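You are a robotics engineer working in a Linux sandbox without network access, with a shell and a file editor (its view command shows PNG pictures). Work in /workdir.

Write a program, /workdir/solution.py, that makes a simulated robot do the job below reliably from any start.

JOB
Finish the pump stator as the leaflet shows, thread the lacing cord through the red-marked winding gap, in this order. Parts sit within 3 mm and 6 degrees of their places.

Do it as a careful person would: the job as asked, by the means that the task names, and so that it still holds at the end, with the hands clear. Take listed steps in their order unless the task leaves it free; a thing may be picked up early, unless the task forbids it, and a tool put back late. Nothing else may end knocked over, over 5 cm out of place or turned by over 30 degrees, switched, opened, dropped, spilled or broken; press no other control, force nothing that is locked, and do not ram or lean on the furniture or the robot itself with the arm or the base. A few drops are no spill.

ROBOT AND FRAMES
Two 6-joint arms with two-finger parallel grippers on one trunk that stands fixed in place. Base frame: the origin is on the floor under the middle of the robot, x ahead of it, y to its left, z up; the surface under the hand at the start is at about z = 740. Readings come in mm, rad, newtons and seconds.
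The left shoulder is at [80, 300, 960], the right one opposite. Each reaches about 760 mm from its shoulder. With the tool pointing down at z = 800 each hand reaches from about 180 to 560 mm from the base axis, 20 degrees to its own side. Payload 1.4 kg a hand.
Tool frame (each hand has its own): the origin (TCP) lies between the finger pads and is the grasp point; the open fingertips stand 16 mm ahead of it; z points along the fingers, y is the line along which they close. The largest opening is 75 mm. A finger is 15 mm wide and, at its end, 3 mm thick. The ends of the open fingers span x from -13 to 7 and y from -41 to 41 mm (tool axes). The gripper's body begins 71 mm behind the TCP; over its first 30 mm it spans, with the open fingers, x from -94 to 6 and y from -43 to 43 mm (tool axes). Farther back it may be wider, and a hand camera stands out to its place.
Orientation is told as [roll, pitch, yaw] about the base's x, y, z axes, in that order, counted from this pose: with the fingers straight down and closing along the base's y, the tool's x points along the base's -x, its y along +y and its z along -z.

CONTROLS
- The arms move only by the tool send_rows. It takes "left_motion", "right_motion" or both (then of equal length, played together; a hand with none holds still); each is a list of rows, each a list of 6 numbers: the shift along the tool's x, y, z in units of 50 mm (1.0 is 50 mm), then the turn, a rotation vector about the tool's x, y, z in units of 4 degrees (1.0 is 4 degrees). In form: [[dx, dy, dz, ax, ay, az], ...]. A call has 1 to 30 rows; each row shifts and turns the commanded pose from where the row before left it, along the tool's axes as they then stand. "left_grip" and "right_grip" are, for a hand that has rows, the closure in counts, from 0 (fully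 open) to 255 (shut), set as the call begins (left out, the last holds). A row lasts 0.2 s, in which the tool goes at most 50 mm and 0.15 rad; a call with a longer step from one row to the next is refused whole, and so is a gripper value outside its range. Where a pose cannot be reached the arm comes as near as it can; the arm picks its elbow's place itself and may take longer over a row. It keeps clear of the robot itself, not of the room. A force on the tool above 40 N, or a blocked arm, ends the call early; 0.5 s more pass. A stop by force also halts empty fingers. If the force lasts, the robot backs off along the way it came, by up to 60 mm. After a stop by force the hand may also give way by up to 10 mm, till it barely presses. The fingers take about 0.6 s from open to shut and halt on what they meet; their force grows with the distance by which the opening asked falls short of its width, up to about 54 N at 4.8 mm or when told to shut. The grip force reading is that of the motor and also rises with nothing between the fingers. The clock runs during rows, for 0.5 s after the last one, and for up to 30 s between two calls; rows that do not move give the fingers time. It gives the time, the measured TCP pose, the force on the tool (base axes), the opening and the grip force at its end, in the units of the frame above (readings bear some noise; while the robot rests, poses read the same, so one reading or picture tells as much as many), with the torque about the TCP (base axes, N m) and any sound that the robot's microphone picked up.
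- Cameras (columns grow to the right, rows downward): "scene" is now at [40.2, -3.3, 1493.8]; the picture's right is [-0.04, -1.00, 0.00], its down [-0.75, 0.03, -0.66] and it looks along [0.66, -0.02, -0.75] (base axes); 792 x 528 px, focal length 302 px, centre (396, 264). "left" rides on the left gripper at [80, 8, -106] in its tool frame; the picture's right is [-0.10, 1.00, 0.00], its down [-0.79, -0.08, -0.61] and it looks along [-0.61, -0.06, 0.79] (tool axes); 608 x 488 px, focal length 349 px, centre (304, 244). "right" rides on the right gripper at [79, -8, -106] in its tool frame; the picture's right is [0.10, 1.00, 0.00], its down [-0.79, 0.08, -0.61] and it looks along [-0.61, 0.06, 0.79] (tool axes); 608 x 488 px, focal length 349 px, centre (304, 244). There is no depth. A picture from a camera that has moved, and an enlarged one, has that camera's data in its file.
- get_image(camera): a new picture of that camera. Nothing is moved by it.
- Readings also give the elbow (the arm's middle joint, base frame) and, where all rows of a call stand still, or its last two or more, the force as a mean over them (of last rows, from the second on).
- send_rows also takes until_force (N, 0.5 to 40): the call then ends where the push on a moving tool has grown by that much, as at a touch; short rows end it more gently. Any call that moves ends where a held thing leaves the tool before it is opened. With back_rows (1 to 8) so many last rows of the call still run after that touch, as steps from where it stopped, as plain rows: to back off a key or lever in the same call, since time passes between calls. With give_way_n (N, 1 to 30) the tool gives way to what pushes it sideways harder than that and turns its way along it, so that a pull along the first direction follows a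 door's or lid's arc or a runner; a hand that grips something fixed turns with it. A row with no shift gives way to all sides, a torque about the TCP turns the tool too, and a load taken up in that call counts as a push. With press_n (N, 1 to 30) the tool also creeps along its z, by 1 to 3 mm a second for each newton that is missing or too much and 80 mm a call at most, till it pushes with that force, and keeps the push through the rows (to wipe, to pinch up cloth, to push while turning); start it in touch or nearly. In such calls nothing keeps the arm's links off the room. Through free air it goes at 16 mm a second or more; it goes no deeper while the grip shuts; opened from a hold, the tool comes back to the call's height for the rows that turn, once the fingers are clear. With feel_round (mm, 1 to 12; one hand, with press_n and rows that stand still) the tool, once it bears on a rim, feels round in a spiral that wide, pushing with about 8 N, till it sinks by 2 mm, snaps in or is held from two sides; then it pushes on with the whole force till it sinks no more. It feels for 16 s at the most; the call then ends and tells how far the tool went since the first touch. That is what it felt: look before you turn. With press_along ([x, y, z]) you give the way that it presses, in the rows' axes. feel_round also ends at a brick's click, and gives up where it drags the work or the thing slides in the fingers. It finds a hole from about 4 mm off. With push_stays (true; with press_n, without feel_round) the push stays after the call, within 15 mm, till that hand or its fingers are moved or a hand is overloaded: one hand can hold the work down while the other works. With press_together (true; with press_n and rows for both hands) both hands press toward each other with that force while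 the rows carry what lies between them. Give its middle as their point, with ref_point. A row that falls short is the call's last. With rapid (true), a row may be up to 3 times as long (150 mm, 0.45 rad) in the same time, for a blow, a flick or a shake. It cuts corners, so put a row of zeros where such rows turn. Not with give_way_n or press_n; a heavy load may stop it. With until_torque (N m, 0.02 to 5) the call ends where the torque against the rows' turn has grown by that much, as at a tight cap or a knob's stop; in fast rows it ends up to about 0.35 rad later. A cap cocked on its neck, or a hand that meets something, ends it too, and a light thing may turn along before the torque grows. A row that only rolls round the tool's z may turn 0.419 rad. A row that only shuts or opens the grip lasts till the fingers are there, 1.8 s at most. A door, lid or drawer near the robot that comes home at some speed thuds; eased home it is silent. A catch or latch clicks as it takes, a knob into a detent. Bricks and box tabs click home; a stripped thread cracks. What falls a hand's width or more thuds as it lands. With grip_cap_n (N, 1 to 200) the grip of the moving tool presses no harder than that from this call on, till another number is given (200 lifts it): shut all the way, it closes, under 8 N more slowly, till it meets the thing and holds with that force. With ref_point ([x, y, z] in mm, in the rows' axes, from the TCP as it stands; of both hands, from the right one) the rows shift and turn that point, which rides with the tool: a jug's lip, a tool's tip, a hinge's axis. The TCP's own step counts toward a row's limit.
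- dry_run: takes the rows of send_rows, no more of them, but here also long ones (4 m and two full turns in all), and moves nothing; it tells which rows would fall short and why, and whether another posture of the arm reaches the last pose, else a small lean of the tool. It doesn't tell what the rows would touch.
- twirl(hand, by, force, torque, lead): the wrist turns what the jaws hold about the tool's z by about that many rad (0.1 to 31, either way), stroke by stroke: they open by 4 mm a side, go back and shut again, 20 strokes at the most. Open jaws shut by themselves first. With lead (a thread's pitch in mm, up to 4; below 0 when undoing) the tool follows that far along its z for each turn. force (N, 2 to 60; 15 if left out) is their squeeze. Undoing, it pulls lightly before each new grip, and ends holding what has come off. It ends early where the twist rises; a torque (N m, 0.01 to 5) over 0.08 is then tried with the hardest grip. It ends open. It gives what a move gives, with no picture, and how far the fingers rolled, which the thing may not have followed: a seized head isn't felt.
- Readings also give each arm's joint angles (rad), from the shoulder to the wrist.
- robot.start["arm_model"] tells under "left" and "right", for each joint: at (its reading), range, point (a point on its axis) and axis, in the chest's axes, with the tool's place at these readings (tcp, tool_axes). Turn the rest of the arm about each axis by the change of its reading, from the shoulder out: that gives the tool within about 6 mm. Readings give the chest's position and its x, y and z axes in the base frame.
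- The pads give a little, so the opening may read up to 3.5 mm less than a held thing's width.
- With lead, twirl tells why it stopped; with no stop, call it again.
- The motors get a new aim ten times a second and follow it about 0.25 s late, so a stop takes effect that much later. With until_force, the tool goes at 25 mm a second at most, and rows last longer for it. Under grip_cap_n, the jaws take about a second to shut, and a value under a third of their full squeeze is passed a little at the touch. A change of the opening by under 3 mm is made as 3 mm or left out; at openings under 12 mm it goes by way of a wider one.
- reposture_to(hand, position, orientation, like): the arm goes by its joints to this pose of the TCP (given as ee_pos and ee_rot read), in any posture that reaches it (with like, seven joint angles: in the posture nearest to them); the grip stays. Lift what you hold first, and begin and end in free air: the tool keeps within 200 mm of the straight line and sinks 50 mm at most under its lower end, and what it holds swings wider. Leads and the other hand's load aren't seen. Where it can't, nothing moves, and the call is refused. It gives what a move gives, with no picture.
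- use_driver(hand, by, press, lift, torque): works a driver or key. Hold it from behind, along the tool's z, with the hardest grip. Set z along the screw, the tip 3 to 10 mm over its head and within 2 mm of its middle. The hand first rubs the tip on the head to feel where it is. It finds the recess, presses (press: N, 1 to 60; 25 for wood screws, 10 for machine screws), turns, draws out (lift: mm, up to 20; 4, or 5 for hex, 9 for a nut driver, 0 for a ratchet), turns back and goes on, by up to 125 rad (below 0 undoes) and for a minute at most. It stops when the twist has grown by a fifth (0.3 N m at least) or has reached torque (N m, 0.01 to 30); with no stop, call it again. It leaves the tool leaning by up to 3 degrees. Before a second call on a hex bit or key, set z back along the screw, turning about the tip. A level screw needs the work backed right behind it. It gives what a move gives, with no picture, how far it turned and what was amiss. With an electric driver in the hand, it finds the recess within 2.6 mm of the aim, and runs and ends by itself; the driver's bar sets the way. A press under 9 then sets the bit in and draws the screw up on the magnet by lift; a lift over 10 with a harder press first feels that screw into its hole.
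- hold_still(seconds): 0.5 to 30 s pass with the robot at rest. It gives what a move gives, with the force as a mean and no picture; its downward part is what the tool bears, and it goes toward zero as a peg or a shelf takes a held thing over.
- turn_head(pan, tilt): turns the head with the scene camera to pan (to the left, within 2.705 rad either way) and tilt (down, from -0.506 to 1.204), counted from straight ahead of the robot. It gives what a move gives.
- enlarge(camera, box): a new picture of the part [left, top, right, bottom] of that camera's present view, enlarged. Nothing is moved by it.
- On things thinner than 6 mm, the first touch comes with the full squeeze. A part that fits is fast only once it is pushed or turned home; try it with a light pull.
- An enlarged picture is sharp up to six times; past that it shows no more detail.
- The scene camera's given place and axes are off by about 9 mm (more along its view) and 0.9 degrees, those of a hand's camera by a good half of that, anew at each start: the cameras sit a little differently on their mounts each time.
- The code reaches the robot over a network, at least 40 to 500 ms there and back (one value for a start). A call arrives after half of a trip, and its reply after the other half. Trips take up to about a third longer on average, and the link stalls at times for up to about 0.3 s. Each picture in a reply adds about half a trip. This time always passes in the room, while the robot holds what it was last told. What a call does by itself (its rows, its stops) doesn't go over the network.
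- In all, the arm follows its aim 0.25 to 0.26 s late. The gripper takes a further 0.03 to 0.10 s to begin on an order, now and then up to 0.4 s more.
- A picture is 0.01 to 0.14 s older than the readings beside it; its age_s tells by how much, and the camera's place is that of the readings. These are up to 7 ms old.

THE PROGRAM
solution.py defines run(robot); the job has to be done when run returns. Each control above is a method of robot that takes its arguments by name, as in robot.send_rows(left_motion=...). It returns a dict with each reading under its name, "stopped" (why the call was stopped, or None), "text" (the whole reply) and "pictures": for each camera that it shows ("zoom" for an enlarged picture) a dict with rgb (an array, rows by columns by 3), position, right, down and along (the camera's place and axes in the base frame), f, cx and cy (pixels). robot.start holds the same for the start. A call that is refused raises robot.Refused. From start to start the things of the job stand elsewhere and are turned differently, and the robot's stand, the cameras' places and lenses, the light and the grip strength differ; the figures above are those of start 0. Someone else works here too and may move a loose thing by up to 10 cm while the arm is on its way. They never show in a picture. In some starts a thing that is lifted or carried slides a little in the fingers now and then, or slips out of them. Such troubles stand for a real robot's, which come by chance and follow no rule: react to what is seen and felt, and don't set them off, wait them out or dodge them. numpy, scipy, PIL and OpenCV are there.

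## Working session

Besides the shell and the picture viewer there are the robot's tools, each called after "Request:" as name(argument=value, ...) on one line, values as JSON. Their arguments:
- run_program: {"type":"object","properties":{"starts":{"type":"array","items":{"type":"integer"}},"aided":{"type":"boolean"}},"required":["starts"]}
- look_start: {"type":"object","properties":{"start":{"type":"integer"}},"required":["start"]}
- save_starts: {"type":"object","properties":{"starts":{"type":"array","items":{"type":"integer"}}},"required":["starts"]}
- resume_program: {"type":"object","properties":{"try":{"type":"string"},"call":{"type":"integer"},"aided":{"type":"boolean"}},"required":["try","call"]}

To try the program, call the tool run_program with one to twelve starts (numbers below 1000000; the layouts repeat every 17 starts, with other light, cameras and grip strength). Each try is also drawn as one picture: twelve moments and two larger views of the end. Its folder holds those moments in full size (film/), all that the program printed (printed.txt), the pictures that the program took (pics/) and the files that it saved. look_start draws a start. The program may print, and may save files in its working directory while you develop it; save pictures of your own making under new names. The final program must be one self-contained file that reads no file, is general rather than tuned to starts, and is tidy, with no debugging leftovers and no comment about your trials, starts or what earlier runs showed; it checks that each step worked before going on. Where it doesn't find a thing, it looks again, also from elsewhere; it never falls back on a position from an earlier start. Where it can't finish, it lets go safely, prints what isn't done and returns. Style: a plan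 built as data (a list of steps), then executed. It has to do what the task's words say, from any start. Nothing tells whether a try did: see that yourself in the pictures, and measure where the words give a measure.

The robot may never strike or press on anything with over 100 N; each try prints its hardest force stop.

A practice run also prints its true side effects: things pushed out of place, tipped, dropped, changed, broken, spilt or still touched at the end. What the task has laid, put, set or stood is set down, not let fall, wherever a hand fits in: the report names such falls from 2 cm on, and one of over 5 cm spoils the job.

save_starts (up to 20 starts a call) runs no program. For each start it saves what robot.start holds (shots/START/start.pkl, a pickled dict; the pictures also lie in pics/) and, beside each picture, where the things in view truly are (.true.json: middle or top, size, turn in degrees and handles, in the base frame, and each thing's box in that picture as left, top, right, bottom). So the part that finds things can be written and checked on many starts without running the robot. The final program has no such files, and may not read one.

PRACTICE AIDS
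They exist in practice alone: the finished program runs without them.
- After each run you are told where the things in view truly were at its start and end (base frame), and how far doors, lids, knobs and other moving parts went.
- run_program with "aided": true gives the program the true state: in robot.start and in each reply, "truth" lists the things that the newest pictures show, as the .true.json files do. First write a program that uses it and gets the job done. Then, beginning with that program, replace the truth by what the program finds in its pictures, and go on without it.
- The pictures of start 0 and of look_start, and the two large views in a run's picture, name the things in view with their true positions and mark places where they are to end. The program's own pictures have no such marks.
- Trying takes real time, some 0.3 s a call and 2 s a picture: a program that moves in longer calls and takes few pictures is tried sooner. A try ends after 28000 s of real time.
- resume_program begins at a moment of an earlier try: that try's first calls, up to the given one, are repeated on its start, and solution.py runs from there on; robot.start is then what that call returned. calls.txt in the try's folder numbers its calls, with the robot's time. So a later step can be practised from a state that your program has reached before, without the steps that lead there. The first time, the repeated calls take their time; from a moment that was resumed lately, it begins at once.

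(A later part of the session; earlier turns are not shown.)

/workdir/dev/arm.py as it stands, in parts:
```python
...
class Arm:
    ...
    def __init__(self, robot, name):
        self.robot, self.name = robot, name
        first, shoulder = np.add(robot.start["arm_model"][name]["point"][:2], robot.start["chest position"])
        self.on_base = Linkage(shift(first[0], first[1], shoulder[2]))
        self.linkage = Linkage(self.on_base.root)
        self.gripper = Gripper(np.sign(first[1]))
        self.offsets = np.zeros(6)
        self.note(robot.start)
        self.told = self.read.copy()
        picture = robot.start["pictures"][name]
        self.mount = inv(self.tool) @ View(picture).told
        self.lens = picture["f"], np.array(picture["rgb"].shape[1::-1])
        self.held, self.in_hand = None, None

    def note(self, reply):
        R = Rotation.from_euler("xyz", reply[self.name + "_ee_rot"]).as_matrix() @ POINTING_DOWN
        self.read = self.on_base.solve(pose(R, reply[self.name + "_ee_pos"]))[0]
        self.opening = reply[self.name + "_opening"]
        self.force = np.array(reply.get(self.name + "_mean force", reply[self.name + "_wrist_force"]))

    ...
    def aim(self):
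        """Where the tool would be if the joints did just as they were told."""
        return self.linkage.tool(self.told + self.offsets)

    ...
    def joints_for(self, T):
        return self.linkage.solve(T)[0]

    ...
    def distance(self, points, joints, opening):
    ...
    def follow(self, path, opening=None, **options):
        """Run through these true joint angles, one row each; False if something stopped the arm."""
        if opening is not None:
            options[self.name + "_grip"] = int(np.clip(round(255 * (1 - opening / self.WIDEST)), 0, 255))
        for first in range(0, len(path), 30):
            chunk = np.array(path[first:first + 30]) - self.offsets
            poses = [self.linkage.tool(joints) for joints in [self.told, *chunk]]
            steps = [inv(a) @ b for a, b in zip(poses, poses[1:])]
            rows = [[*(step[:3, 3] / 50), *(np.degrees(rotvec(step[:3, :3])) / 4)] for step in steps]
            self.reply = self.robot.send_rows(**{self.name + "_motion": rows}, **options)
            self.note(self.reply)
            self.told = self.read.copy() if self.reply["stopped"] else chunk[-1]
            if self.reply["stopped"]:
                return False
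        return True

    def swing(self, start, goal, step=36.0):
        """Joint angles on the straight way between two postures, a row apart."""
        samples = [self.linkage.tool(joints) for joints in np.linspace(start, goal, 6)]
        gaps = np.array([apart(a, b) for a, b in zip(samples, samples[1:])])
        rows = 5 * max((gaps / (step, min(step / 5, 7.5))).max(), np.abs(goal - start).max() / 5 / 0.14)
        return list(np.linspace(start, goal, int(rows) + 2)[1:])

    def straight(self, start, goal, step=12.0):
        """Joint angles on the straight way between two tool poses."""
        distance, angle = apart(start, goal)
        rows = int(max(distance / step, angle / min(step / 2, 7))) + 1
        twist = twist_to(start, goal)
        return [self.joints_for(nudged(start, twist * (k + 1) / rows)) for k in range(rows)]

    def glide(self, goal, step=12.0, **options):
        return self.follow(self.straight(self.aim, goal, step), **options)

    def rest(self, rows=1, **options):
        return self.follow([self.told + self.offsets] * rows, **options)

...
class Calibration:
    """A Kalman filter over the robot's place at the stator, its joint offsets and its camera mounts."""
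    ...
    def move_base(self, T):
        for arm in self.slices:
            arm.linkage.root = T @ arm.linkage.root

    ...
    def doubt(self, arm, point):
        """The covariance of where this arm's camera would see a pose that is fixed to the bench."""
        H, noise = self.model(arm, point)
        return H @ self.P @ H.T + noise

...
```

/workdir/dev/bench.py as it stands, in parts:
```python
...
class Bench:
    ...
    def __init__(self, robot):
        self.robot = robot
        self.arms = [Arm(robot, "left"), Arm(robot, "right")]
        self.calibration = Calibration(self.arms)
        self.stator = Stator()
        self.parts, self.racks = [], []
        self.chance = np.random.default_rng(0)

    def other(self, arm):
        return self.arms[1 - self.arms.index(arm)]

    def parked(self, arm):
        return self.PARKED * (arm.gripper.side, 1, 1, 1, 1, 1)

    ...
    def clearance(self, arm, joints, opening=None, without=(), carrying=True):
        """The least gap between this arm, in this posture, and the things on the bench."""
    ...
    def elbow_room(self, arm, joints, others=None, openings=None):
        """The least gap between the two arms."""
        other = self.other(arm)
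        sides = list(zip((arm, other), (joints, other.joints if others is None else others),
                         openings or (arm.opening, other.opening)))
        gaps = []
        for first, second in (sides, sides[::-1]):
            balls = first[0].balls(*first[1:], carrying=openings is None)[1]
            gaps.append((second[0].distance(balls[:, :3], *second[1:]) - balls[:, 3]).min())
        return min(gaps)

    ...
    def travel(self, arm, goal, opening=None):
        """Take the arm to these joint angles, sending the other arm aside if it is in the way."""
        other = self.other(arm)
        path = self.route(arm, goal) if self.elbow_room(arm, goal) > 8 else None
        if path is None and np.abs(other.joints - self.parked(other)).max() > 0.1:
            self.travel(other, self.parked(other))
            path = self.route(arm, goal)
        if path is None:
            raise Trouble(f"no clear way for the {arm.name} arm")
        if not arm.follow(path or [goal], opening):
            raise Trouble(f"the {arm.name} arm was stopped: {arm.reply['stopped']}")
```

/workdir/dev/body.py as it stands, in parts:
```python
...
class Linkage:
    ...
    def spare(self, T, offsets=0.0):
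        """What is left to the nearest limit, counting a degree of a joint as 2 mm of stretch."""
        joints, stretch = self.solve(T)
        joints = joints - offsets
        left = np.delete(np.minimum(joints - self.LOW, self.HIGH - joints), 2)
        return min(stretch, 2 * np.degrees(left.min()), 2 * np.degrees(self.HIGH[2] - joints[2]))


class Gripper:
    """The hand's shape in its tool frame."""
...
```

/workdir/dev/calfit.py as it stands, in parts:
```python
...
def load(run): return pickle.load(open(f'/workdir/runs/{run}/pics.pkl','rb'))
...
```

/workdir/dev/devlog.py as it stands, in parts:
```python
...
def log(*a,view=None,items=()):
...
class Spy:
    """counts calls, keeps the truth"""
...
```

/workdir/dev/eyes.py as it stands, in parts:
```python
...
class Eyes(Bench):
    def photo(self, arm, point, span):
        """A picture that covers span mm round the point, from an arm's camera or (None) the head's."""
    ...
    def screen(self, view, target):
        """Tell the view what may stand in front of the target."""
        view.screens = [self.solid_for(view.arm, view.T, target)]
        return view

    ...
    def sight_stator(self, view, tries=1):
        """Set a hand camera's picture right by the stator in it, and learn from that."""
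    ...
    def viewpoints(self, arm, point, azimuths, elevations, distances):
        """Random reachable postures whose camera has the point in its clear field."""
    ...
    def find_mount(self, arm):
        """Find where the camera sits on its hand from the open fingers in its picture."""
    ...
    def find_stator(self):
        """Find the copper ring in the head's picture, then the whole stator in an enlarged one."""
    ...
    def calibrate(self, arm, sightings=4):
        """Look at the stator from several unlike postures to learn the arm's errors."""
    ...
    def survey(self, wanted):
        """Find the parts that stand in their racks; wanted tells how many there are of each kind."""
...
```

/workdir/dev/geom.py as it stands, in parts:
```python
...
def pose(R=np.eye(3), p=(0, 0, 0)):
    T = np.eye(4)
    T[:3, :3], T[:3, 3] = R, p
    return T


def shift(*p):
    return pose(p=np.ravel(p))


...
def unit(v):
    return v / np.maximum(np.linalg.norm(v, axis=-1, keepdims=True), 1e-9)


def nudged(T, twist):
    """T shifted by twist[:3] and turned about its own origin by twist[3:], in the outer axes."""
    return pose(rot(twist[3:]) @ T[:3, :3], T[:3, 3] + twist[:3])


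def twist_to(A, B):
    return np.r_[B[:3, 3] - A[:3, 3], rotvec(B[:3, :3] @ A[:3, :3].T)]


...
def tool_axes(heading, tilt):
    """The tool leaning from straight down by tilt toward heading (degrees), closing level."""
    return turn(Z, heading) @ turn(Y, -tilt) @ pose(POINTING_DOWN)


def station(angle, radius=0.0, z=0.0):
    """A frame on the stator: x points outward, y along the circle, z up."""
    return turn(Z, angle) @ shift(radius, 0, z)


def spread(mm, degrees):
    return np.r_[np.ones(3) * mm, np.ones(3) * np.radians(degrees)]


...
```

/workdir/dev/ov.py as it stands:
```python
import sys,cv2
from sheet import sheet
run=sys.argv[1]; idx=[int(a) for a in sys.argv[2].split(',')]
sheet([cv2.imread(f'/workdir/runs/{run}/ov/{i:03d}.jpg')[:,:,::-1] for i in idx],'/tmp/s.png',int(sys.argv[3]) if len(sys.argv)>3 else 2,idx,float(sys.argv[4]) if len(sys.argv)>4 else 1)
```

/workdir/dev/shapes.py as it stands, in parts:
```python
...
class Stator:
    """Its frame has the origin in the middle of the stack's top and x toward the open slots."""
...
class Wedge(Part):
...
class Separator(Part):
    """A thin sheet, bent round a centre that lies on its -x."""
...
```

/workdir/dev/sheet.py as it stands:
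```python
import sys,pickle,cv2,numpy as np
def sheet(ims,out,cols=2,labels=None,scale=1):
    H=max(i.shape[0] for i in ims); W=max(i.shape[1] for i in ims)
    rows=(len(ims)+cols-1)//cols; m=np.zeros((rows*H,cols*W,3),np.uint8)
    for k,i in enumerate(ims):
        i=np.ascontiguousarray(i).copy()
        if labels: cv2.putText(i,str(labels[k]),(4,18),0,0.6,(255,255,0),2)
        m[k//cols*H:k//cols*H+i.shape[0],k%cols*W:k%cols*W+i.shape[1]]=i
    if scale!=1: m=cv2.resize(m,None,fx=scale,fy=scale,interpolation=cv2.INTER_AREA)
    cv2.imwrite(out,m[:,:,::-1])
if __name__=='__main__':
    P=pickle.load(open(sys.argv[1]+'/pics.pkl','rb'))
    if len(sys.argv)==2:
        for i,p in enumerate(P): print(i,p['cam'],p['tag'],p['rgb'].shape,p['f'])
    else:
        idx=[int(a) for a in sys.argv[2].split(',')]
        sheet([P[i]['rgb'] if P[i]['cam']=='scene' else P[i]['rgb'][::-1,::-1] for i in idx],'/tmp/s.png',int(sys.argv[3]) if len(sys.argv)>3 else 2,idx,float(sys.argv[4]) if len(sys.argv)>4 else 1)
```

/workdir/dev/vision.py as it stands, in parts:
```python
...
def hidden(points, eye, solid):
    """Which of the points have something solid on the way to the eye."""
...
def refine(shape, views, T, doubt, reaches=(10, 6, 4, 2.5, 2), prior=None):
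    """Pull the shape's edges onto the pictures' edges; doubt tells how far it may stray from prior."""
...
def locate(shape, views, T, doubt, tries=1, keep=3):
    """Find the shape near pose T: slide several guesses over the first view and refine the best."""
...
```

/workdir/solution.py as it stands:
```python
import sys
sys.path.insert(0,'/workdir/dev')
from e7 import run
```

```bash
cd /workdir
cat > dev/grips.py <<'E'
from eyes import *

# ---------------------------------------------------------------- choosing grips


class Hold:
    """A way to hold a part: the tool's pose in the part's frame, and the width between the pads."""

    def __init__(self, T, width, cost=0.0):
        self.T, self.width, self.cost = T, width, cost

    def mirrored(self, S):
        return Hold(S @ self.T, self.width, self.cost)


def pinch(height, heading, tilt, bite):
    """The tool's pose with its pads bite mm over a part's middle line at this height."""
    return shift(Z * height) @ tool_axes(heading, tilt) @ shift(Z * (bite - Gripper.TIP))


class Seat:
    """Where a part belongs, and how far it is slid in to get there."""

    def __init__(self, name, kind, T, stroke):
        self.name, self.kind, self.T, self.stroke = name, kind, T, stroke

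    def above(self, lift):
        return shift(Z * lift) @ self.T


class WedgeSeat(Seat):
    def __init__(self, angle):
        super().__init__(f"wedge at {angle:g} degrees", Wedge, station(angle, Stator.SLOT, Stator.WEDGE_TOP - Wedge.LENGTH),
                         Wedge.LENGTH - Stator.WEDGE_TOP)
        self.angle = angle

    def holds(self):
        return [Hold(pinch(59, 0, tilt, 5), 9, abs(tilt - 53) / 4) for tilt in range(35, 72, 3)]
E
cat > /tmp/t.py <<'E'
import devlog,pickle,time
devlog.STATE['offline']=True
from grips import *
class R: pass
def bench(S,cls=Eyes):
    r=R(); r.start=pickle.load(open('/workdir/shots/0/start.pkl','rb'))
    b=cls(r); b.calibration.move_base(shift(-S[0],-S[1],-835))
    for k in range(6): b.parts.append(Wedge(shift(-54,135+36*k,-87)))
    for k in range(3): b.parts.append(Separator(shift(-75,-250-48*k,-83)))
    for k,c in enumerate((BlueSleeve,RedSleeve,YellowSleeve)): b.parts.append(c(shift(-75,-395-37*k,-75)))
    b.racks=[(np.r_[p.T[:2,3],BENCH+p.RACK/2],np.array([25,28,p.RACK/2])) for p in b.parts]
    for a in b.arms: a.read=b.parked(a).copy(); a.told=a.read.copy()
    return b
LAY=[(600,50),(550,50),(550,0),(600,0),(550,100),(500,150),(550,-50),(600,-50)]
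if __name__=='__main__':
  for S in LAY:
    b=bench(S)
    for a in Stator.OPEN_SLOTS:
        seat=WedgeSeat(a); out=[]
        for arm in b.arms:
            ok=[]
            for h,t in zip(seat.holds(),range(35,72,3)):
                sp=min(arm.spare(seat.above(l)@h.T) for l in (62,20))
                if sp<6: continue
                low=62
                for l in range(60,0,-3):
                    if b.clearance(arm,arm.joints_for(seat.above(l)@h.T),12)<1: break
                    low=l
                ok.append(f'{t}:{sp:.0f}/{low}')
            out.append(arm.name[0]+' '+' '.join(ok[::2]))
        print(S,a,*out)
E
cp /tmp/t.py dev/off.py; time dev/py dev/off.py
```

```text
(600, 50) -56.25 l 47:13/27 53:35/27 59:56/27 65:75/27 71:93/36 r 
(600, 50) -33.75 l 44:14/27 50:39/27 56:63/27 62:85/27 68:104/30 r 
(600, 50) -11.25 l 44:13/27 50:37/27 56:61/27 62:82/27 68:102/30 r 65:8/27 71:24/30
(600, 50) 11.25 l 47:8/27 53:29/27 59:50/27 65:69/27 71:86/30 r 56:9/27 62:29/27 68:48/30
(600, 50) 33.75 l 62:12/27 68:27/30 r 56:17/27 62:39/27 68:58/30
(600, 50) 56.25 l  r 56:7/27 62:28/27 68:47/30
(550, 50) -56.25 l 35:11/27 41:34/27 47:58/27 53:80/27 59:102/27 65:112/27 71:108/36 r 
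(550, 50) -33.75 l 35:18/27 41:44/27 47:70/27 53:95/27 59:118/27 65:122/27 71:98/30 r 
(550, 50) -11.25 l 35:16/27 41:42/27 47:67/27 53:91/27 59:114/27 65:126/27 71:102/30 r 53:6/27 59:24/27 65:42/27 71:59/30
(550, 50) 11.25 l 38:16/27 44:37/27 50:59/27 56:79/27 62:98/27 68:91/30 r 47:12/27 53:35/27 59:57/27 65:77/27 71:94/30
(550, 50) 33.75 l 47:13/27 53:26/27 59:40/27 65:54/27 71:48/30 r 44:8/27 50:33/27 56:57/27 62:79/27 68:99/30
(550, 50) 56.25 l  r 47:15/27 53:38/27 59:60/27 65:80/27 71:98/30
(550, 0) -56.25 l 41:14/27 47:38/27 53:61/27 59:83/27 65:103/27 71:116/36 r 
(550, 0) -33.75 l 38:8/27 44:35/27 50:60/27 56:84/27 62:106/27 68:117/30 r 62:10/27 68:23/30
(550, 0) -11.25 l 41:17/27 47:41/27 53:65/27 59:87/27 65:108/27 71:112/30 r 44:9/27 50:29/27 56:49/27 62:68/27 68:83/30
(550, 0) 11.25 l 44:9/27 50:29/27 56:49/27 62:68/27 68:83/30 r 41:17/27 47:41/27 53:65/27 59:87/27 65:108/27 71:112/30
(550, 0) 33.75 l 62:10/27 68:23/30 r 38:8/27 44:35/27 50:60/27 56:84/27 62:106/27 68:117/30
(550, 0) 56.25 l  r 41:14/27 47:38/27 53:61/27 59:83/27 65:103/27 71:116/30
(600, 0) -56.25 l 50:7/27 56:29/27 62:49/27 68:68/30 r 
(600, 0) -33.75 l 50:18/27 56:42/27 62:64/27 68:83/30 r 
(600, 0) -11.25 l 50:14/27 56:37/27 62:58/27 68:77/30 r 56:12/27 62:31/27 68:48/30
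(600, 0) 11.25 l 56:12/27 62:31/27 68:48/30 r 50:13/27 56:36/27 62:58/27 68:77/30
(600, 0) 33.75 l  r 50:18/27 56:42/27 62:64/27 68:83/30
(600, 0) 56.25 l  r 50:7/27 56:29/27 62:49/27 68:68/30
(550, 100) -56.25 l 35:27/27 41:50/27 47:72/27 53:94/27 59:108/27 65:102/27 71:97/36 r 
(550, 100) -33.75 l 35:36/27 41:63/27 47:88/27 53:113/27 59:136/27 65:118/27 71:94/30 r 
(550, 100) -11.25 l 35:37/27 41:63/27 47:88/27 53:113/27 59:136/27 65:118/27 71:93/30 r 68:13/30
(550, 100) 11.25 l 35:28/27 41:50/27 47:73/27 53:95/27 59:110/27 65:103/27 71:98/30 r 56:13/27 62:34/27 68:52/30
(550, 100) 33.75 l 35:10/27 41:25/27 47:41/27 53:57/27 59:72/27 65:64/27 71:54/30 r 53:16/27 59:38/27 65:59/27 71:77/30
(550, 100) 56.25 l  r 53:11/27 59:33/27 65:54/27 71:71/30
(500, 150) -56.25 l 35:84/27 41:106/27 47:117/27 53:109/27 59:101/27 65:94/27 71:87/36 r 
(500, 150) -33.75 l 35:95/27 41:121/27 47:135/27 53:120/27 59:108/27 65:97/27 71:79/30 r 
(500, 150) -11.25 l 35:96/27 41:123/27 47:133/27 53:119/27 59:106/27 65:95/27 71:76/30 r 71:7/30
(500, 150) 11.25 l 35:89/27 41:112/27 47:127/27 53:121/27 59:114/27 65:105/27 71:92/30 r 56:9/27 62:29/27 68:47/30
(500, 150) 33.75 l 35:72/27 41:89/27 47:98/27 53:88/27 59:77/27 65:67/27 71:58/30 r 53:17/27 59:39/27 65:60/27 71:77/30
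(500, 150) 56.25 l 35:43/36 41:49/27 47:53/27 53:57/27 59:58/27 65:46/27 71:33/30 r 53:17/27 59:40/27 65:60/27 71:78/30
(550, -50) -56.25 l 47:15/27 53:38/27 59:60/27 65:80/27 71:98/36 r 
(550, -50) -33.75 l 44:8/27 50:34/27 56:57/27 62:79/27 68:99/30 r 47:12/27 53:26/27 59:40/27 65:54/27 71:48/30
(550, -50) -11.25 l 47:12/27 53:35/27 59:57/27 65:77/27 71:94/30 r 38:16/27 44:37/27 50:58/27 56:79/27 62:98/27 68:91/30
(550, -50) 11.25 l 53:6/27 59:25/27 65:42/27 71:59/30 r 35:16/27 41:42/27 47:67/27 53:91/27 59:114/27 65:126/27 71:102/30
(550, -50) 33.75 l  r 35:18/27 41:44/27 47:70/27 53:95/27 59:118/27 65:122/27 71:98/30
(550, -50) 56.25 l  r 35:11/36 41:34/27 47:57/27 53:80/27 59:102/27 65:112/27 71:108/30
(600, -50) -56.25 l 56:7/27 62:28/27 68:47/30 r 
(600, -50) -33.75 l 56:17/27 62:39/27 68:58/30 r 62:11/27 68:27/30
(600, -50) -11.25 l 56:9/27 62:30/27 68:48/30 r 47:8/27 53:29/27 59:50/27 65:69/27 71:85/30
(600, -50) 11.25 l 65:8/27 71:24/30 r 44:13/27 50:37/27 56:61/27 62:82/27 68:102/30
(600, -50) 33.75 l  r 44:14/27 50:39/27 56:63/27 62:85/27 68:104/30
(600, -50) 56.25 l  r 47:13/27 53:35/27 59:56/27 65:75/27 71:92/30
real	0m43.673s
user	0m43.202s
sys	0m0.093s
```

```bash
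cd /workdir; cat >> dev/devlog.py <<'E'
import copy
def checkpoint(b,tag=''):
    """save the program's state beside the number of calls made"""
    if STATE.get('offline'): return
    holders=[b]+b.arms; robot=b.robot
    for h in holders: h.robot=None
    try:
        os.makedirs('cp',exist_ok=True); pickle.dump(b,open(f"cp/{STATE['calls']}.pkl",'wb'))
    finally:
        for h in holders: h.robot=robot
    log('CHECKPOINT',STATE['calls'],tag)
builtins.checkpoint=checkpoint
def restore(robot,run,call,cls=None):
    b=pickle.load(open(f'/workdir/runs/{run}/cp/{call}.pkl','rb')); STATE['calls']=call
    if cls: b.__class__=cls
    for h in [b]+b.arms: h.robot=robot
    return b
E
python3 - <<'E'
import re
p='/workdir/dev/arm.py'; s=open(p).read()
s=s.replace('''    def glide(self, goal, step=12.0, **options):
        return self.follow(self.straight(self.aim, goal, step), **options)
''','''    def glide(self, goal, step=12.0, pause=3, **options):
        path = self.straight(self.aim, goal, step)
        return self.follow(path + path[-1:] * pause, **options)
''')
s=s.replace('''            self.reply = self.robot.send_rows(**{self.name + "_motion": rows}, **options)
            self.note(self.reply)
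            self.told = self.read.copy() if self.reply["stopped"] else chunk[-1]
            if self.reply["stopped"]:
                return False
''','''            reply = self.robot.send_rows(**{self.name + "_motion": rows}, **options)
            for arm in (self, self.partner):
                arm.note(reply)
            self.stopped = reply["stopped"]
            self.told = self.read.copy() if self.stopped else chunk[-1]
            if self.stopped:
                return False
''')
s=s.replace('''        self.held, self.in_hand = None, None
''','''        self.held, self.in_hand, self.partner, self.stopped = None, None, None, None
''')
open(p,'w').write(s)
p='/workdir/dev/bench.py'; s=open(p).read()
s=s.replace('''        self.calibration = Calibration(self.arms)
''','''        self.arms[0].partner, self.arms[1].partner = self.arms[::-1]
        self.calibration = Calibration(self.arms)
''')
s=s.replace('''    def other(self, arm):
        return self.arms[1 - self.arms.index(arm)]

''','')
s=s.replace('self.other(arm)','arm.partner').replace("arm.reply['stopped']","arm.stopped").replace('arm.follow(path or [goal], opening)','arm.follow(path + [goal] * 4, opening)')
open(p,'w').write(s)
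E
cat > dev/work.py <<'E'
from grips import *

# ---------------------------------------------------------------- handling parts


class Hands(Eyes):
    def post(self, watcher, worker, joints, point, aim):
        """Put the watcher where its camera sees the point past the worker, from about this azimuth."""
        def solid(points):
            return self.stator.solid(points) | (worker.distance(points, joints, 15) < 4)

        def merit(eye):
            across = np.cross(unit((eye - point)[:2]), unit((own - point)[:2]))
            return abs(across) - 2 * hidden(marks, eye, solid).mean() - np.linalg.norm(eye - point) / 1000

        own = (worker.linkage.tool(joints) @ worker.mount)[:3, 3]
        marks = point + np.array([(x, y, z) for x in (-3, 0) for y in (-4, 4) for z in (3, 15, 30)])
        options = list(self.viewpoints(watcher, point, (-180, 180), (38, 62), (190, 330)))[:150]
        for posture, eye in sorted(options, key=lambda option: -merit(option[1])):
            if self.clearance(watcher, posture) > 25 and self.elbow_room(watcher, posture, joints) > 35:
                log("post", merit(eye), eye - point)
                self.travel(watcher, posture)
                return True
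        return False

    def look_at(self, arm, part, doubt, tries=1):
        """Find a part in a hand's own picture, as that arm's readings place it."""
        view = self.screen(self.photo(arm, part.centre, part.LENGTH + 25 + 4 * doubt[:3].max()), part)
        fit = locate(part, [view], part.T, doubt, tries)
        log("look", arm.name, part.NAME, fit.share, fit.count, twist_to(part.T, fit.T),
            np.sqrt(np.diag(fit.covariance)) if fit.count else None, view=view, items=[(part, fit.T)])
        return fit

    def settle(self, arm, goal, tolerance=0.8, tries=5):
        """Bring the tool to the goal by its readings."""
        arm.glide(goal)
        for _ in range(tries):
            miss = twist_to(arm.tool, goal)
            log("settle", miss)
            if np.linalg.norm(miss[:3] * (1, 1, 0.6)) < tolerance:
                break
            arm.glide(nudged(arm.aim, miss * (0.8, 0.8, 0.8, 0, 0, 0)))

    def measure(self, arm, point, doubt):
        """The held part's pose on the stator, from both hands' pictures."""
        part, views = arm.held, []
        part.T = arm.tool @ arm.in_hand
        for each in (arm, arm.partner):
            view = self.photo(each, point + Z * 18, 115)
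            if self.sight_stator(view, 3):
                views.append(self.screen(view, part))
        tool = views[0].T @ inv(arm.mount)
        own = refine(part, views[:1], tool @ arm.in_hand, doubt)
        fit = locate(part, views, own.T, doubt)
        for view in views:
            log("held", fit.share, fit.count, "own-both", twist_to(fit.T, own.T), view=view, items=[(part, fit.T), (self.stator, HERE)])
        log("slip", twist_to(tool @ arm.in_hand, fit.T), "true-read", twist_to(arm.tool @ inv(tool) @ fit.T, fit.T))
        arm.in_hand, part.T = inv(tool) @ fit.T, fit.T
        return fit
E
cat > dev/e8.py <<'E'
import devlog
from work import *
def setup(robot,cls):
    b=cls(robot)
    for arm in b.arms:
        ok=b.find_mount(arm)
        arm.follow(arm.swing(arm.told,b.parked(arm)))
        if not ok: b.find_mount(arm)
    assert b.find_stator()
    b.survey({BlueSleeve:1,YellowSleeve:1,RedSleeve:1,Separator:3,Wedge:6})
    for arm in b.arms[::-1]:
        b.calibrate(arm); log('offsets',list(np.degrees(arm.offsets).round(2)),arm.linkage.root[:3,3])
        if arm.name=='right': b.travel(arm,b.parked(arm))
    checkpoint(b,'setup')
    return b
def run(robot):
    robot=devlog.Spy(robot); b=setup(robot,Hands); arm,other=b.arms
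    seat=WedgeSeat(-33.75); H=pinch(59,0,55,5)
    part=min([p for p in b.parts if isinstance(p,Wedge)],key=lambda p:p.T[1,3])
    b.post(other,arm,arm.joints_for(seat.above(56)@H),seat.above(51)[:3,3],0)
    b.travel(arm,arm.joints_for(shift(Z*12)@part.T@H@shift(-Z*30)),22)
    part.T=b.look_at(arm,part,spread(6,2),8).T
    b.settle(arm,part.T@H@shift(-Z*10),1.5)
    part.T=b.look_at(arm,part,spread(2,1.5)).T
    b.settle(arm,part.T@H)
    part.T=b.look_at(arm,part,spread(1.5,1.5)).T
    log('miss',twist_to(arm.tool,part.T@H))
    arm.rest(5,opening=0); log('closed',arm.opening,twist_to(arm.aim,arm.tool),arm.force)
    part.T=b.look_at(arm,part,spread(1.5,1.5)).T
    arm.held,arm.in_hand=part,inv(arm.tool)@part.T
    for k in range(4):
        arm.glide(shift(Z*8)@arm.aim,4); log('lift',arm.opening,twist_to(arm.aim,arm.tool),arm.force)
    part.T=arm.tool@arm.in_hand
    part.T=b.look_at(arm,part,spread(1.5,2)).T; arm.in_hand=inv(arm.tool)@part.T
    log('in hand vs plan',twist_to(HERE,H@arm.in_hand))
    checkpoint(b,'lifted')
    b.travel(arm,arm.joints_for(shift(-8*seat.T[:3,0])@seat.above(95)@inv(arm.in_hand)))
    arm.glide(shift(-2*seat.T[:3,0])@seat.above(60)@inv(arm.in_hand),6)
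    point=seat.above(51)[:3,3]
    for lift in (57,55,55):
        b.measure(arm,point,spread(1.5,2)); miss=twist_to(part.T,seat.above(lift)); log('MISS',miss,part.T[2,3])
        arm.glide(seat.above(lift)@inv(part.T)@arm.aim,3)
    checkpoint(b,'hover')
    b.measure(arm,point,spread(1.5,2)); log('MISS',twist_to(part.T,seat.above(55)))
    for k in range(3):
        arm.glide(shift(-Z*3)@arm.aim,2); log('down',twist_to(arm.aim,arm.tool),arm.force)
    b.measure(arm,point,spread(1.5,2)); log('AT',twist_to(seat.above(51),part.T))
    checkpoint(b,'tried')
    if part.T[2,3]<-1.5:
        for k in range(5):
            arm.glide(shift(-Z*4)@arm.aim,2); lag=twist_to(arm.aim,arm.tool); log('down',lag,arm.force)
            if lag[2]>7: break
        b.measure(arm,point,spread(1.5,2)); log('AT',twist_to(seat.above(51),part.T))
        arm.rest(4,opening=15); arm.held=None
        arm.glide(shift(Z*10)@arm.aim@shift(-Z*20))
        v=b.photo(other,point,100); log('after',view=v)
        checkpoint(b,'released')
E
sed -i 's/e7/e8/' solution.py
```

```text
(no output)
```

Request:
run_program(starts=[0,19])

```text
start 0: the program crashed; ended at 119 s after 46 calls; force stops 0; side effects: ws wedge5 is still touched; picture: runs/012_start0/film.png
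truly, at the start (base frame, mm): slot wedge middle [546.0, 365.0, 779.0], turned -90.0 degrees; slot wedge middle [546.0, 329.0, 779.0], turned -90.0 degrees; slot wedge middle [546.0, 293.0, 779.0], turned -90.0 degrees; slot wedge middle [546.0, 257.0, 779.0], turned -90.0 degrees; slot wedge middle [546.0, 221.0, 779.0], turned -90.0 degrees; slot wedge middle [546.0, 185.0, 779.0], turned -90.0 degrees; phase separator middle [525.0, -200.0, 766.0], turned -90.0 degrees; phase separator middle [525.0, -248.0, 766.0], turned -90.0 degrees; phase separator middle [525.0, -296.0, 766.0], turned -90.0 degrees; blue lead sleeve middle [525.0, -345.0, 782.0], turned -90.0 degrees; lacing cord middle [500.0, -54.0, 772.0]; red-marked winding gap top [554.0, 4.0, 843.0], turned -45.0 degrees; lacing bodkin middle [517.0, -105.0, 755.0], turned -91.0 degrees; yellow patch lead middle [500.0, 549.0, 743.0]; blue patch lead middle [600.0, 549.0, 743.0]; blue plug middle [626.0, 660.0, 746.0], turned 0.0 degrees
truly, at the end (base frame, mm): slot wedge middle [546.0, 365.0, 779.0], turned -90.0 degrees; slot wedge middle [546.0, 329.0, 779.0], turned -90.0 degrees; slot wedge middle [546.0, 293.0, 779.0], turned -90.0 degrees; slot wedge middle [546.0, 257.0, 779.0], turned -90.0 degrees; slot wedge middle [546.0, 221.0, 779.0], turned -90.0 degrees; slot wedge middle [630.0, 25.0, 879.0], turned -122.0 degrees; phase separator middle [525.0, -200.0, 766.0], turned -90.0 degrees; phase separator middle [525.0, -248.0, 766.0], turned -90.0 degrees; phase separator middle [525.0, -296.0, 766.0], turned -90.0 degrees; red lead sleeve middle [525.0, -382.0, 782.0], turned -90.0 degrees; yellow lead sleeve middle [525.0, -419.0, 782.0], turned -90.0 degrees; blue lead sleeve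 middle [525.0, -345.0, 782.0], turned -90.0 degrees; lacing cord middle [500.0, -54.0, 772.0]; red-marked winding gap top [554.0, 4.0, 843.0], turned -45.0 degrees; lacing bodkin middle [517.0, -105.0, 755.0], turned -91.0 degrees; pump stator leaflet middle [893.0, -47.0, 873.0], turned -84.0 degrees
Traceback (most recent call last):
  File "/workdir/dev/e8.py", line 41, in run
    b.measure(arm,point,spread(1.5,2)); miss=twist_to(part.T,seat.above(lift)); log('MISS',miss,part.T[2,3])
    ~~~~~~~~~^^^^^^^^^^^^^^^^^^^^^^^^^
  File "/workdir/dev/work.py", line 50, in measure
    if self.sight_stator(view, 3):
       ~~~~~~~~~~~~~~~~~^^^^^^^^^
  File "/workdir/dev/eyes.py", line 51, in sight_stator
    fit = locate(self.stator, [self.screen(view, self.stator)], HERE, 2 * doubt, tries)
  File "/workdir/dev/vision.py", line 234, in locate
    slid = sorted((slide(shape, view, guess, reach, blur) for guess in guesses), key=lambda s: -s[0])
  File "/workdir/dev/vision.py", line 234, in <genexpr>
    slid = sorted((slide(shape, view, guess, reach, blur) for guess in guesses), key=lambda s: -s[0])
                   ~~~~~^^^^^^^^^^^^^^^^^^^^^^^^^^^^^^^^^
  File "/workdir/dev/vision.py", line 204, in slide
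    edges = seen_edges(shape, T, view)
  File "/workdir/dev/vision.py", line 156, in seen_edges
    return edges[view.shows(apply(T, edges[:, :3]))]
                 ~~~~~~~~~~^^^^^^^^^^^^^^^^^^^^^^^^
  File "/workdir/dev/vision.py", line 45, in shows
    shown[shown] = ~hidden(points[shown], self.T[:3, 3], screen)
                    ~~~~~~^^^^^^^^^^^^^^^^^^^^^^^^^^^^^^^^^^^^^^
  File "/workdir/dev/vision.py", line 55, in hidden
    return (solid(spots.reshape(-1, 3)).reshape(spots.shape[:2]) & (steps < span[:, None] - 20)).any(1)
            ~~~~~^^^^^^^^^^^^^^^^^^^^^^
  File "/workdir/dev/eyes.py", line 35, in solid
    if np.linalg.norm(apply(T, middle) - points[0]) < 200:
                                         ~~~~~~^^^
IndexError: index 0 is out of bounds for axis 0 with size 0

start 19: the program crashed; ended at 140 s after 52 calls; force stops 0; side effects: ws wedge5 is still touched; picture: runs/012_start19/film.png
truly, at the start (base frame, mm): slot wedge middle [496.0, 315.0, 779.0], turned -90.0 degrees; slot wedge middle [496.0, 279.0, 779.0], turned -90.0 degrees; slot wedge middle [496.0, 243.0, 779.0], turned -90.0 degrees; slot wedge middle [496.0, 207.0, 779.0], turned -90.0 degrees; slot wedge middle [496.0, 171.0, 779.0], turned -90.0 degrees; slot wedge middle [496.0, 135.0, 779.0], turned -90.0 degrees; phase separator middle [475.0, -250.0, 766.0], turned -90.0 degrees; phase separator middle [475.0, -298.0, 766.0], turned -90.0 degrees; phase separator middle [475.0, -346.0, 766.0], turned -90.0 degrees; red lead sleeve middle [475.0, -432.0, 782.0], turned -90.0 degrees; yellow lead sleeve middle [475.0, -469.0, 782.0], turned -90.0 degrees; lacing cord middle [453.0, -103.0, 772.0]; red-marked winding gap top [504.0, -46.0,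 843.0], turned -45.0 degrees; lacing bodkin middle [481.0, -153.0, 755.0], turned -86.0 degrees; yellow patch lead middle [450.0, 499.0, 743.0]; blue patch lead middle [550.0, 499.0, 743.0]
truly, at the end (base frame, mm): slot wedge middle [496.0, 315.0, 779.0], turned -90.0 degrees; slot wedge middle [496.0, 279.0, 779.0], turned -90.0 degrees; slot wedge middle [496.0, 243.0, 779.0], turned -90.0 degrees; slot wedge middle [496.0, 207.0, 779.0], turned -90.0 degrees; slot wedge middle [496.0, 171.0, 779.0], turned -90.0 degrees; slot wedge middle [575.0, -25.0, 877.0], turned -123.0 degrees; phase separator middle [475.0, -250.0, 766.0], turned -90.0 degrees; phase separator middle [475.0, -298.0, 766.0], turned -90.0 degrees; phase separator middle [475.0, -346.0, 766.0], turned -90.0 degrees; red lead sleeve middle [475.0, -432.0, 782.0], turned -90.0 degrees; yellow lead sleeve middle [475.0, -469.0, 782.0], turned -90.0 degrees; blue lead sleeve middle [475.0, -395.0, 782.0], turned -90.0 degrees; lacing cord middle [453.0, -103.0, 772.0]; red-marked winding gap top [504.0, -46.0, 843.0], turned -45.0 degrees; lacing bodkin middle [481.0, -153.0, 755.0], turned -86.0 degrees; pump stator leaflet middle [843.0, -129.0, 873.0], turned -91.0 degrees
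Traceback (most recent call last):
  File "/workdir/dev/e8.py", line 41, in run
    b.measure(arm,point,spread(1.5,2)); miss=twist_to(part.T,seat.above(lift)); log('MISS',miss,part.T[2,3])
    ~~~~~~~~~^^^^^^^^^^^^^^^^^^^^^^^^^
  File "/workdir/dev/work.py", line 50, in measure
    if self.sight_stator(view, 3):
       ~~~~~~~~~~~~~~~~~^^^^^^^^^
  File "/workdir/dev/eyes.py", line 51, in sight_stator
    fit = locate(self.stator, [self.screen(view, self.stator)], HERE, 2 * doubt, tries)
  File "/workdir/dev/vision.py", line 234, in locate
    slid = sorted((slide(shape, view, guess, reach, blur) for guess in guesses), key=lambda s: -s[0])
  File "/workdir/dev/vision.py", line 234, in <genexpr>
    slid = sorted((slide(shape, view, guess, reach, blur) for guess in guesses), key=lambda s: -s[0])
                   ~~~~~^^^^^^^^^^^^^^^^^^^^^^^^^^^^^^^^^
  File "/workdir/dev/vision.py", line 204, in slide
    edges = seen_edges(shape, T, view)
  File "/workdir/dev/vision.py", line 156, in seen_edges
    return edges[view.shows(apply(T, edges[:, :3]))]
                 ~~~~~~~~~~^^^^^^^^^^^^^^^^^^^^^^^^
  File "/workdir/dev/vision.py", line 45, in shows
    shown[shown] = ~hidden(points[shown], self.T[:3, 3], screen)
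                    ~~~~~~^^^^^^^^^^^^^^^^^^^^^^^^^^^^^^^^^^^^^^
  File "/workdir/dev/vision.py", line 55, in hidden
    return (solid(spots.reshape(-1, 3)).reshape(spots.shape[:2]) & (steps < span[:, None] - 20)).any(1)
            ~~~~~^^^^^^^^^^^^^^^^^^^^^^
  File "/workdir/dev/eyes.py", line 35, in solid
    if np.linalg.norm(apply(T, middle) - points[0]) < 200:
                                         ~~~~~~^^^
IndexError: index 0 is out of bounds for axis 0 with size 0
```

```bash
cd /workdir; for r in runs/012_*; do sed -n '/CHECKPOINT/,$p' $r/log.txt | cut -c6-190; tail -5 $r/printed.txt; done
```

```text
 c29 t89 CHECKPOINT 29 setup 
 c31 t97 look left slot wedge 1.00 71 [ 0.28  2.42 -2.39  0.48 -0.08 -0.04] [2.65 0.27 0.51 0.31 1.92 1.92] [ov12]
 c32 t99 settle [ 0.62  0.41 -0.83  0.14 -0.1  -0.28] 
 c33 t99 look left slot wedge 1.00 71 [ 0.48 -0.16  0.61  0.01  0.25 -0.19] [1.48 0.22 0.17 0.27 1.37 1.4 ] [ov13]
 c34 t101 settle [ 0.33  0.23 -1.1   0.19  0.26 -0.47] 
 c35 t101 look left slot wedge 1.00 71 [ 0.03  0.04  0.35 -0.02  0.01 -0.02] [1.2  0.2  0.17 0.26 1.32 1.38] [ov14]
 c35 t101 miss [ 0.36  0.3  -0.75  0.17  0.26 -0.49] 
 c36 t103 closed 7.80 [ 0.2  -0.48  1.43 -0.27 -0.35  0.08] [ 0.17 -0.19  0.29] 
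 c37 t103 look left slot wedge 1.00 55 [ 0.18  0.06  0.14  0.88  0.04 -0.11] [1.23 0.25 0.19 0.38 1.38 1.4 ] [ov15]
 c38 t106 lift 7.80 [-0.09 -0.39 -1.87 -0.27 -0.23  0.03] [-0.04 -0.47 -1.91] 
 c39 t107 lift 7.80 [-0.53 -0.61 -2.72 -0.34 -0.23 -0.07] [ 0.84  0.14 -1.84] 
 c40 t109 lift 7.80 [-1.64  0.48 -3.48 -0.2   0.06 -0.05] [-0.27  0.09 -1.56] 
 c41 t111 lift 7.80 [-2.04  0.57 -4.26 -0.14  0.29 -0.07] [ 0.68 -0.61 -1.2 ] 
 c42 t111 look left slot wedge 0.99 96 [-0.86 -0.19 -0.19 -0.22  0.38 -0.61] [0.71 0.11 0.3  0.25 1.72 1.57] [ov16]
 c42 t111 in hand vs plan [-1.27  0.64 -1.19  0.89  0.79 -0.82] 
 c42 t111 CHECKPOINT 42 lifted 
 c45 t118 stator left 0.72 106 [-1.55 -0.44  0.06 -0.01 -0.   -0.11] [ov17]
            ~~~~~^^^^^^^^^^^^^^^^^^^^^^
  File "/workdir/dev/eyes.py", line 35, in solid
    if np.linalg.norm(apply(T, middle) - points[0]) < 200:
                                         ~~~~~~^^^
IndexError: index 0 is out of bounds for axis 0 with size 0
 c28 t90 CHECKPOINT 28 setup 
 c30 t99 look left slot wedge 1.00 69 [ 7.09  1.8  -3.16  0.76  0.55 -0.03] [2.43 0.26 0.45 0.33 1.92 1.96] [ov12]
 c31 t102 settle [ 2.68  0.12  0.86  0.09 -0.12  0.14] 
 c32 t104 settle [-1.57  2.11 -1.99  0.27  0.28  0.08] 
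 c33 t106 settle [-1.38 -0.64 -1.1   0.25  0.28  0.08] 
 c34 t107 settle [-0.68 -0.74  0.09  0.25  0.28  0.19] 
 c35 t107 look left slot wedge 1.00 73 [-0.19 -0.61  2.04  0.06 -0.01  0.02] [1.35 0.18 0.17 0.25 1.37 1.49] [ov13]
 c36 t110 settle [-0.16  0.88 -0.59  0.27  0.17  0.16] 
 c37 t112 settle [-0.16  0.78 -0.59  0.27  0.17  0.16] 
 c38 t113 settle [-0.16  0.78 -0.29  0.27  0.17  0.16] 
 c39 t115 settle [-0.16  0.78 -0.29  0.27  0.17  0.16] 
 c40 t117 settle [-0.07 -0.64 -0.49  0.26  0.17  0.16] 
 c41 t117 look left slot wedge 1.00 73 [-0.2   0.37  0.68 -0.02 -0.05 -0.02] [1.14 0.17 0.17 0.23 1.33 1.5 ] [ov14]
 c41 t117 miss [-0.33 -0.24  0.18  0.24  0.12  0.15] 
 c42 t120 closed 7.80 [ 0.29 -1.95  1.2  -0.26 -0.17 -0.16] [ 0.14 -0.51  0.06] 
 c43 t120 look left slot wedge 0.98 56 [-0.21 -0.47 -0.12 -0.38 -0.13  0.  ] [1.16 0.22 0.17 0.36 1.38 1.5 ] [ov15]
 c44 t123 lift 7.80 [ 0.1  -1.55 -3.24 -0.19 -0.05 -0.07] [ 0.3  -0.2  -1.34] 
 c45 t125 lift 7.80 [-0.52 -1.24 -2.2  -0.19 -0.05 -0.07] [ 0.44 -0.56 -1.74] 
 c46 t127 lift 7.80 [-1.39 -0.25 -4.08  0.02  0.23  0.03] [-0.43 -0.46 -1.84] 
 c47 t129 lift 7.80 [-0.78 -0.04 -4.33  0.02  0.35  0.03] [-0.17 -0.2  -1.3 ] 
 c48 t129 look left slot wedge 0.91 86 [-0.37 -0.04  0.01 -0.05 -0.06 -0.03] [1.06 0.1  0.17 0.19 1.75 2.  ] [ov16]
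 c48 t129 in hand vs plan [-0.74 -0.46  0.75 -0.19 -0.07  0.12] 
 c48 t129 CHECKPOINT 48 lifted 
 c51 t138 stator left 0.69 94 [-0.39 -1.07  1.84 -0.24 -0.06  0.01] [ov17]
            ~~~~~^^^^^^^^^^^^^^^^^^^^^^
  File "/workdir/dev/eyes.py", line 35, in solid
    if np.linalg.norm(apply(T, middle) - points[0]) < 200:
                                         ~~~~~~^^^
IndexError: index 0 is out of bounds for axis 0 with size 0
```

```bash
cd /workdir; python3 dev/ov.py 012_start0 12,13,14,15,16,17 3 0.8
```

```text
(no output)
```

View /tmp/s.png

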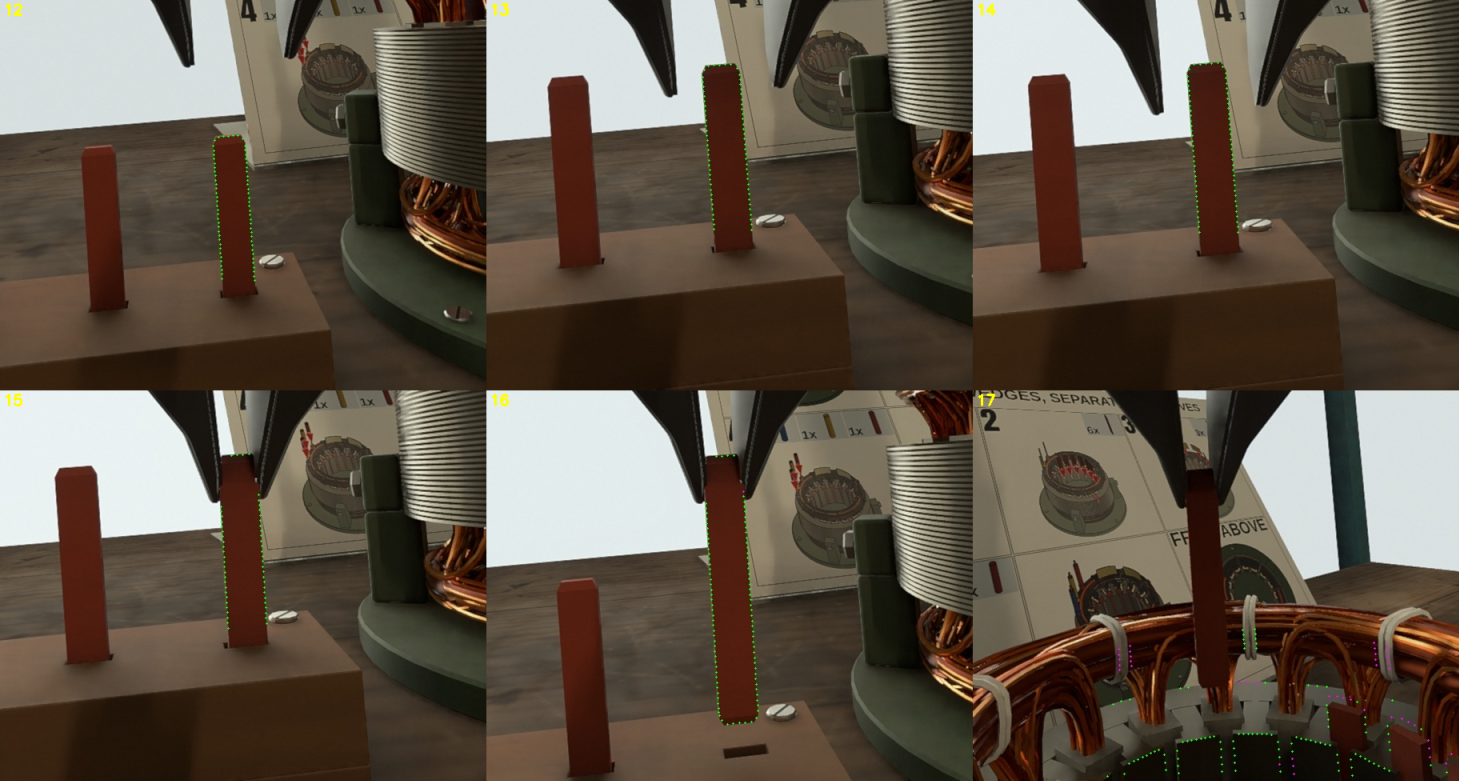

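```bash
cd /workdir; cat > /tmp/t.py <<'E'
import devlog,pickle,time
devlog.STATE['offline']=True
from work import *
b=devlog.restore(None,'012_start0',29); arm,other=b.arms
seat=WedgeSeat(-33.75); H=pinch(59,0,55,5); J=arm.joints_for(seat.above(56)@H); point=seat.above(51)[:3,3]
t=time.time(); o=list(b.viewpoints(other,point,(-180,180),(38,62),(190,330))); print(len(o),time.time()-t)
for q,eye in o[:40]:
    d=eye-point
    print(round(np.degrees(np.arctan2(d[1],d[0]))),round(np.degrees(np.arcsin(unit(d)[2]))),round(np.linalg.norm(d)),round(b.clearance(other,q)),round(b.elbow_room(other,q,J)),other.linkage.tool(q)[:3,3])
E
dev/py /tmp/t.py
```

```text
119 0.2800161838531494
170 42 284 30 3 [-67.94 -31.75 137.72]
-147 46 321 30 5 [-49.11 -89.93 185.11]
-134 41 255 30 -16 [   3.79 -103.34  128.57]
-139 39 295 30 -13 [-45.32 -93.74 157.54]
-109 43 201 17 -19 [-40.09 -70.27  62.42]
-102 49 279 30 -6 [ -29.46 -114.88  127.75]
167 39 280 30 -4 [-60.84 -10.78 143.37]
-156 41 239 30 -20 [-10.47 -78.14 124.53]
-141 55 242 30 -48 [-11.59 -35.04 121.3 ]
-118 57 294 30 -19 [-12.29 -70.86 172.33]
-136 43 281 30 -19 [-94.73 -78.42 108.71]
171 47 260 30 -8 [-30.   -24.94 136.93]
-161 42 214 30 -19 [ -1.5  -36.92 106.7 ]
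-175 42 248 30 -6 [-27.5  -32.4  134.75]
-176 49 231 30 -15 [-46.98 -84.86  82.5 ]
-179 46 326 30 -3 [-78.17 -21.56 181.3 ]
-148 52 318 30 -36 [-84.36 -55.63 161.5 ]
-137 45 207 10 -13 [-43.98 -42.83  56.91]
-154 41 328 30 15 [ -71.66 -114.86  168.57]
142 39 200 30 -29 [ 1.14 -9.94 90.07]
-143 46 191 24 -28 [  1.49 -17.11  85.42]
-137 39 224 30 -22 [ -1.83 -64.78 103.26]
-95 60 219 30 -25 [  7.23 -41.04 110.75]
-164 44 266 30 -46 [-58.6  -19.91 119.57]
-116 50 225 30 -17 [-25.99 -63.76  88.65]
173 51 245 30 -5 [-41.62 -49.58 102.52]
161 40 290 30 -30 [-55.4   18.54 163.79]
-149 49 278 30 -52 [-47.51 -39.12 147.03]
-139 57 246 30 -31 [-52.49 -41.99 105.63]
-97 44 328 30 30 [  -8.29 -146.9   176.39]
-155 47 308 30 -17 [-49.83 -67.1  176.99]
-163 38 297 30 -7 [ -85.11 -112.53  114.81]
-79 52 264 30 -7 [ 36.46 -77.09 154.73]
-150 43 224 30 -21 [ -1.21 -78.49  91.77]
-131 51 297 30 -14 [-39.53 -72.33 165.13]
164 44 321 30 -26 [-70.81   7.21 183.21]
-102 52 203 30 -16 [ -3.48 -51.35  82.17]
-161 39 259 30 -19 [-36.97 -58.01 131.15]
166 39 299 30 -42 [-69.92  27.81 153.23]
-94 51 211 30 -16 [ 11.31 -55.59  95.31]
```

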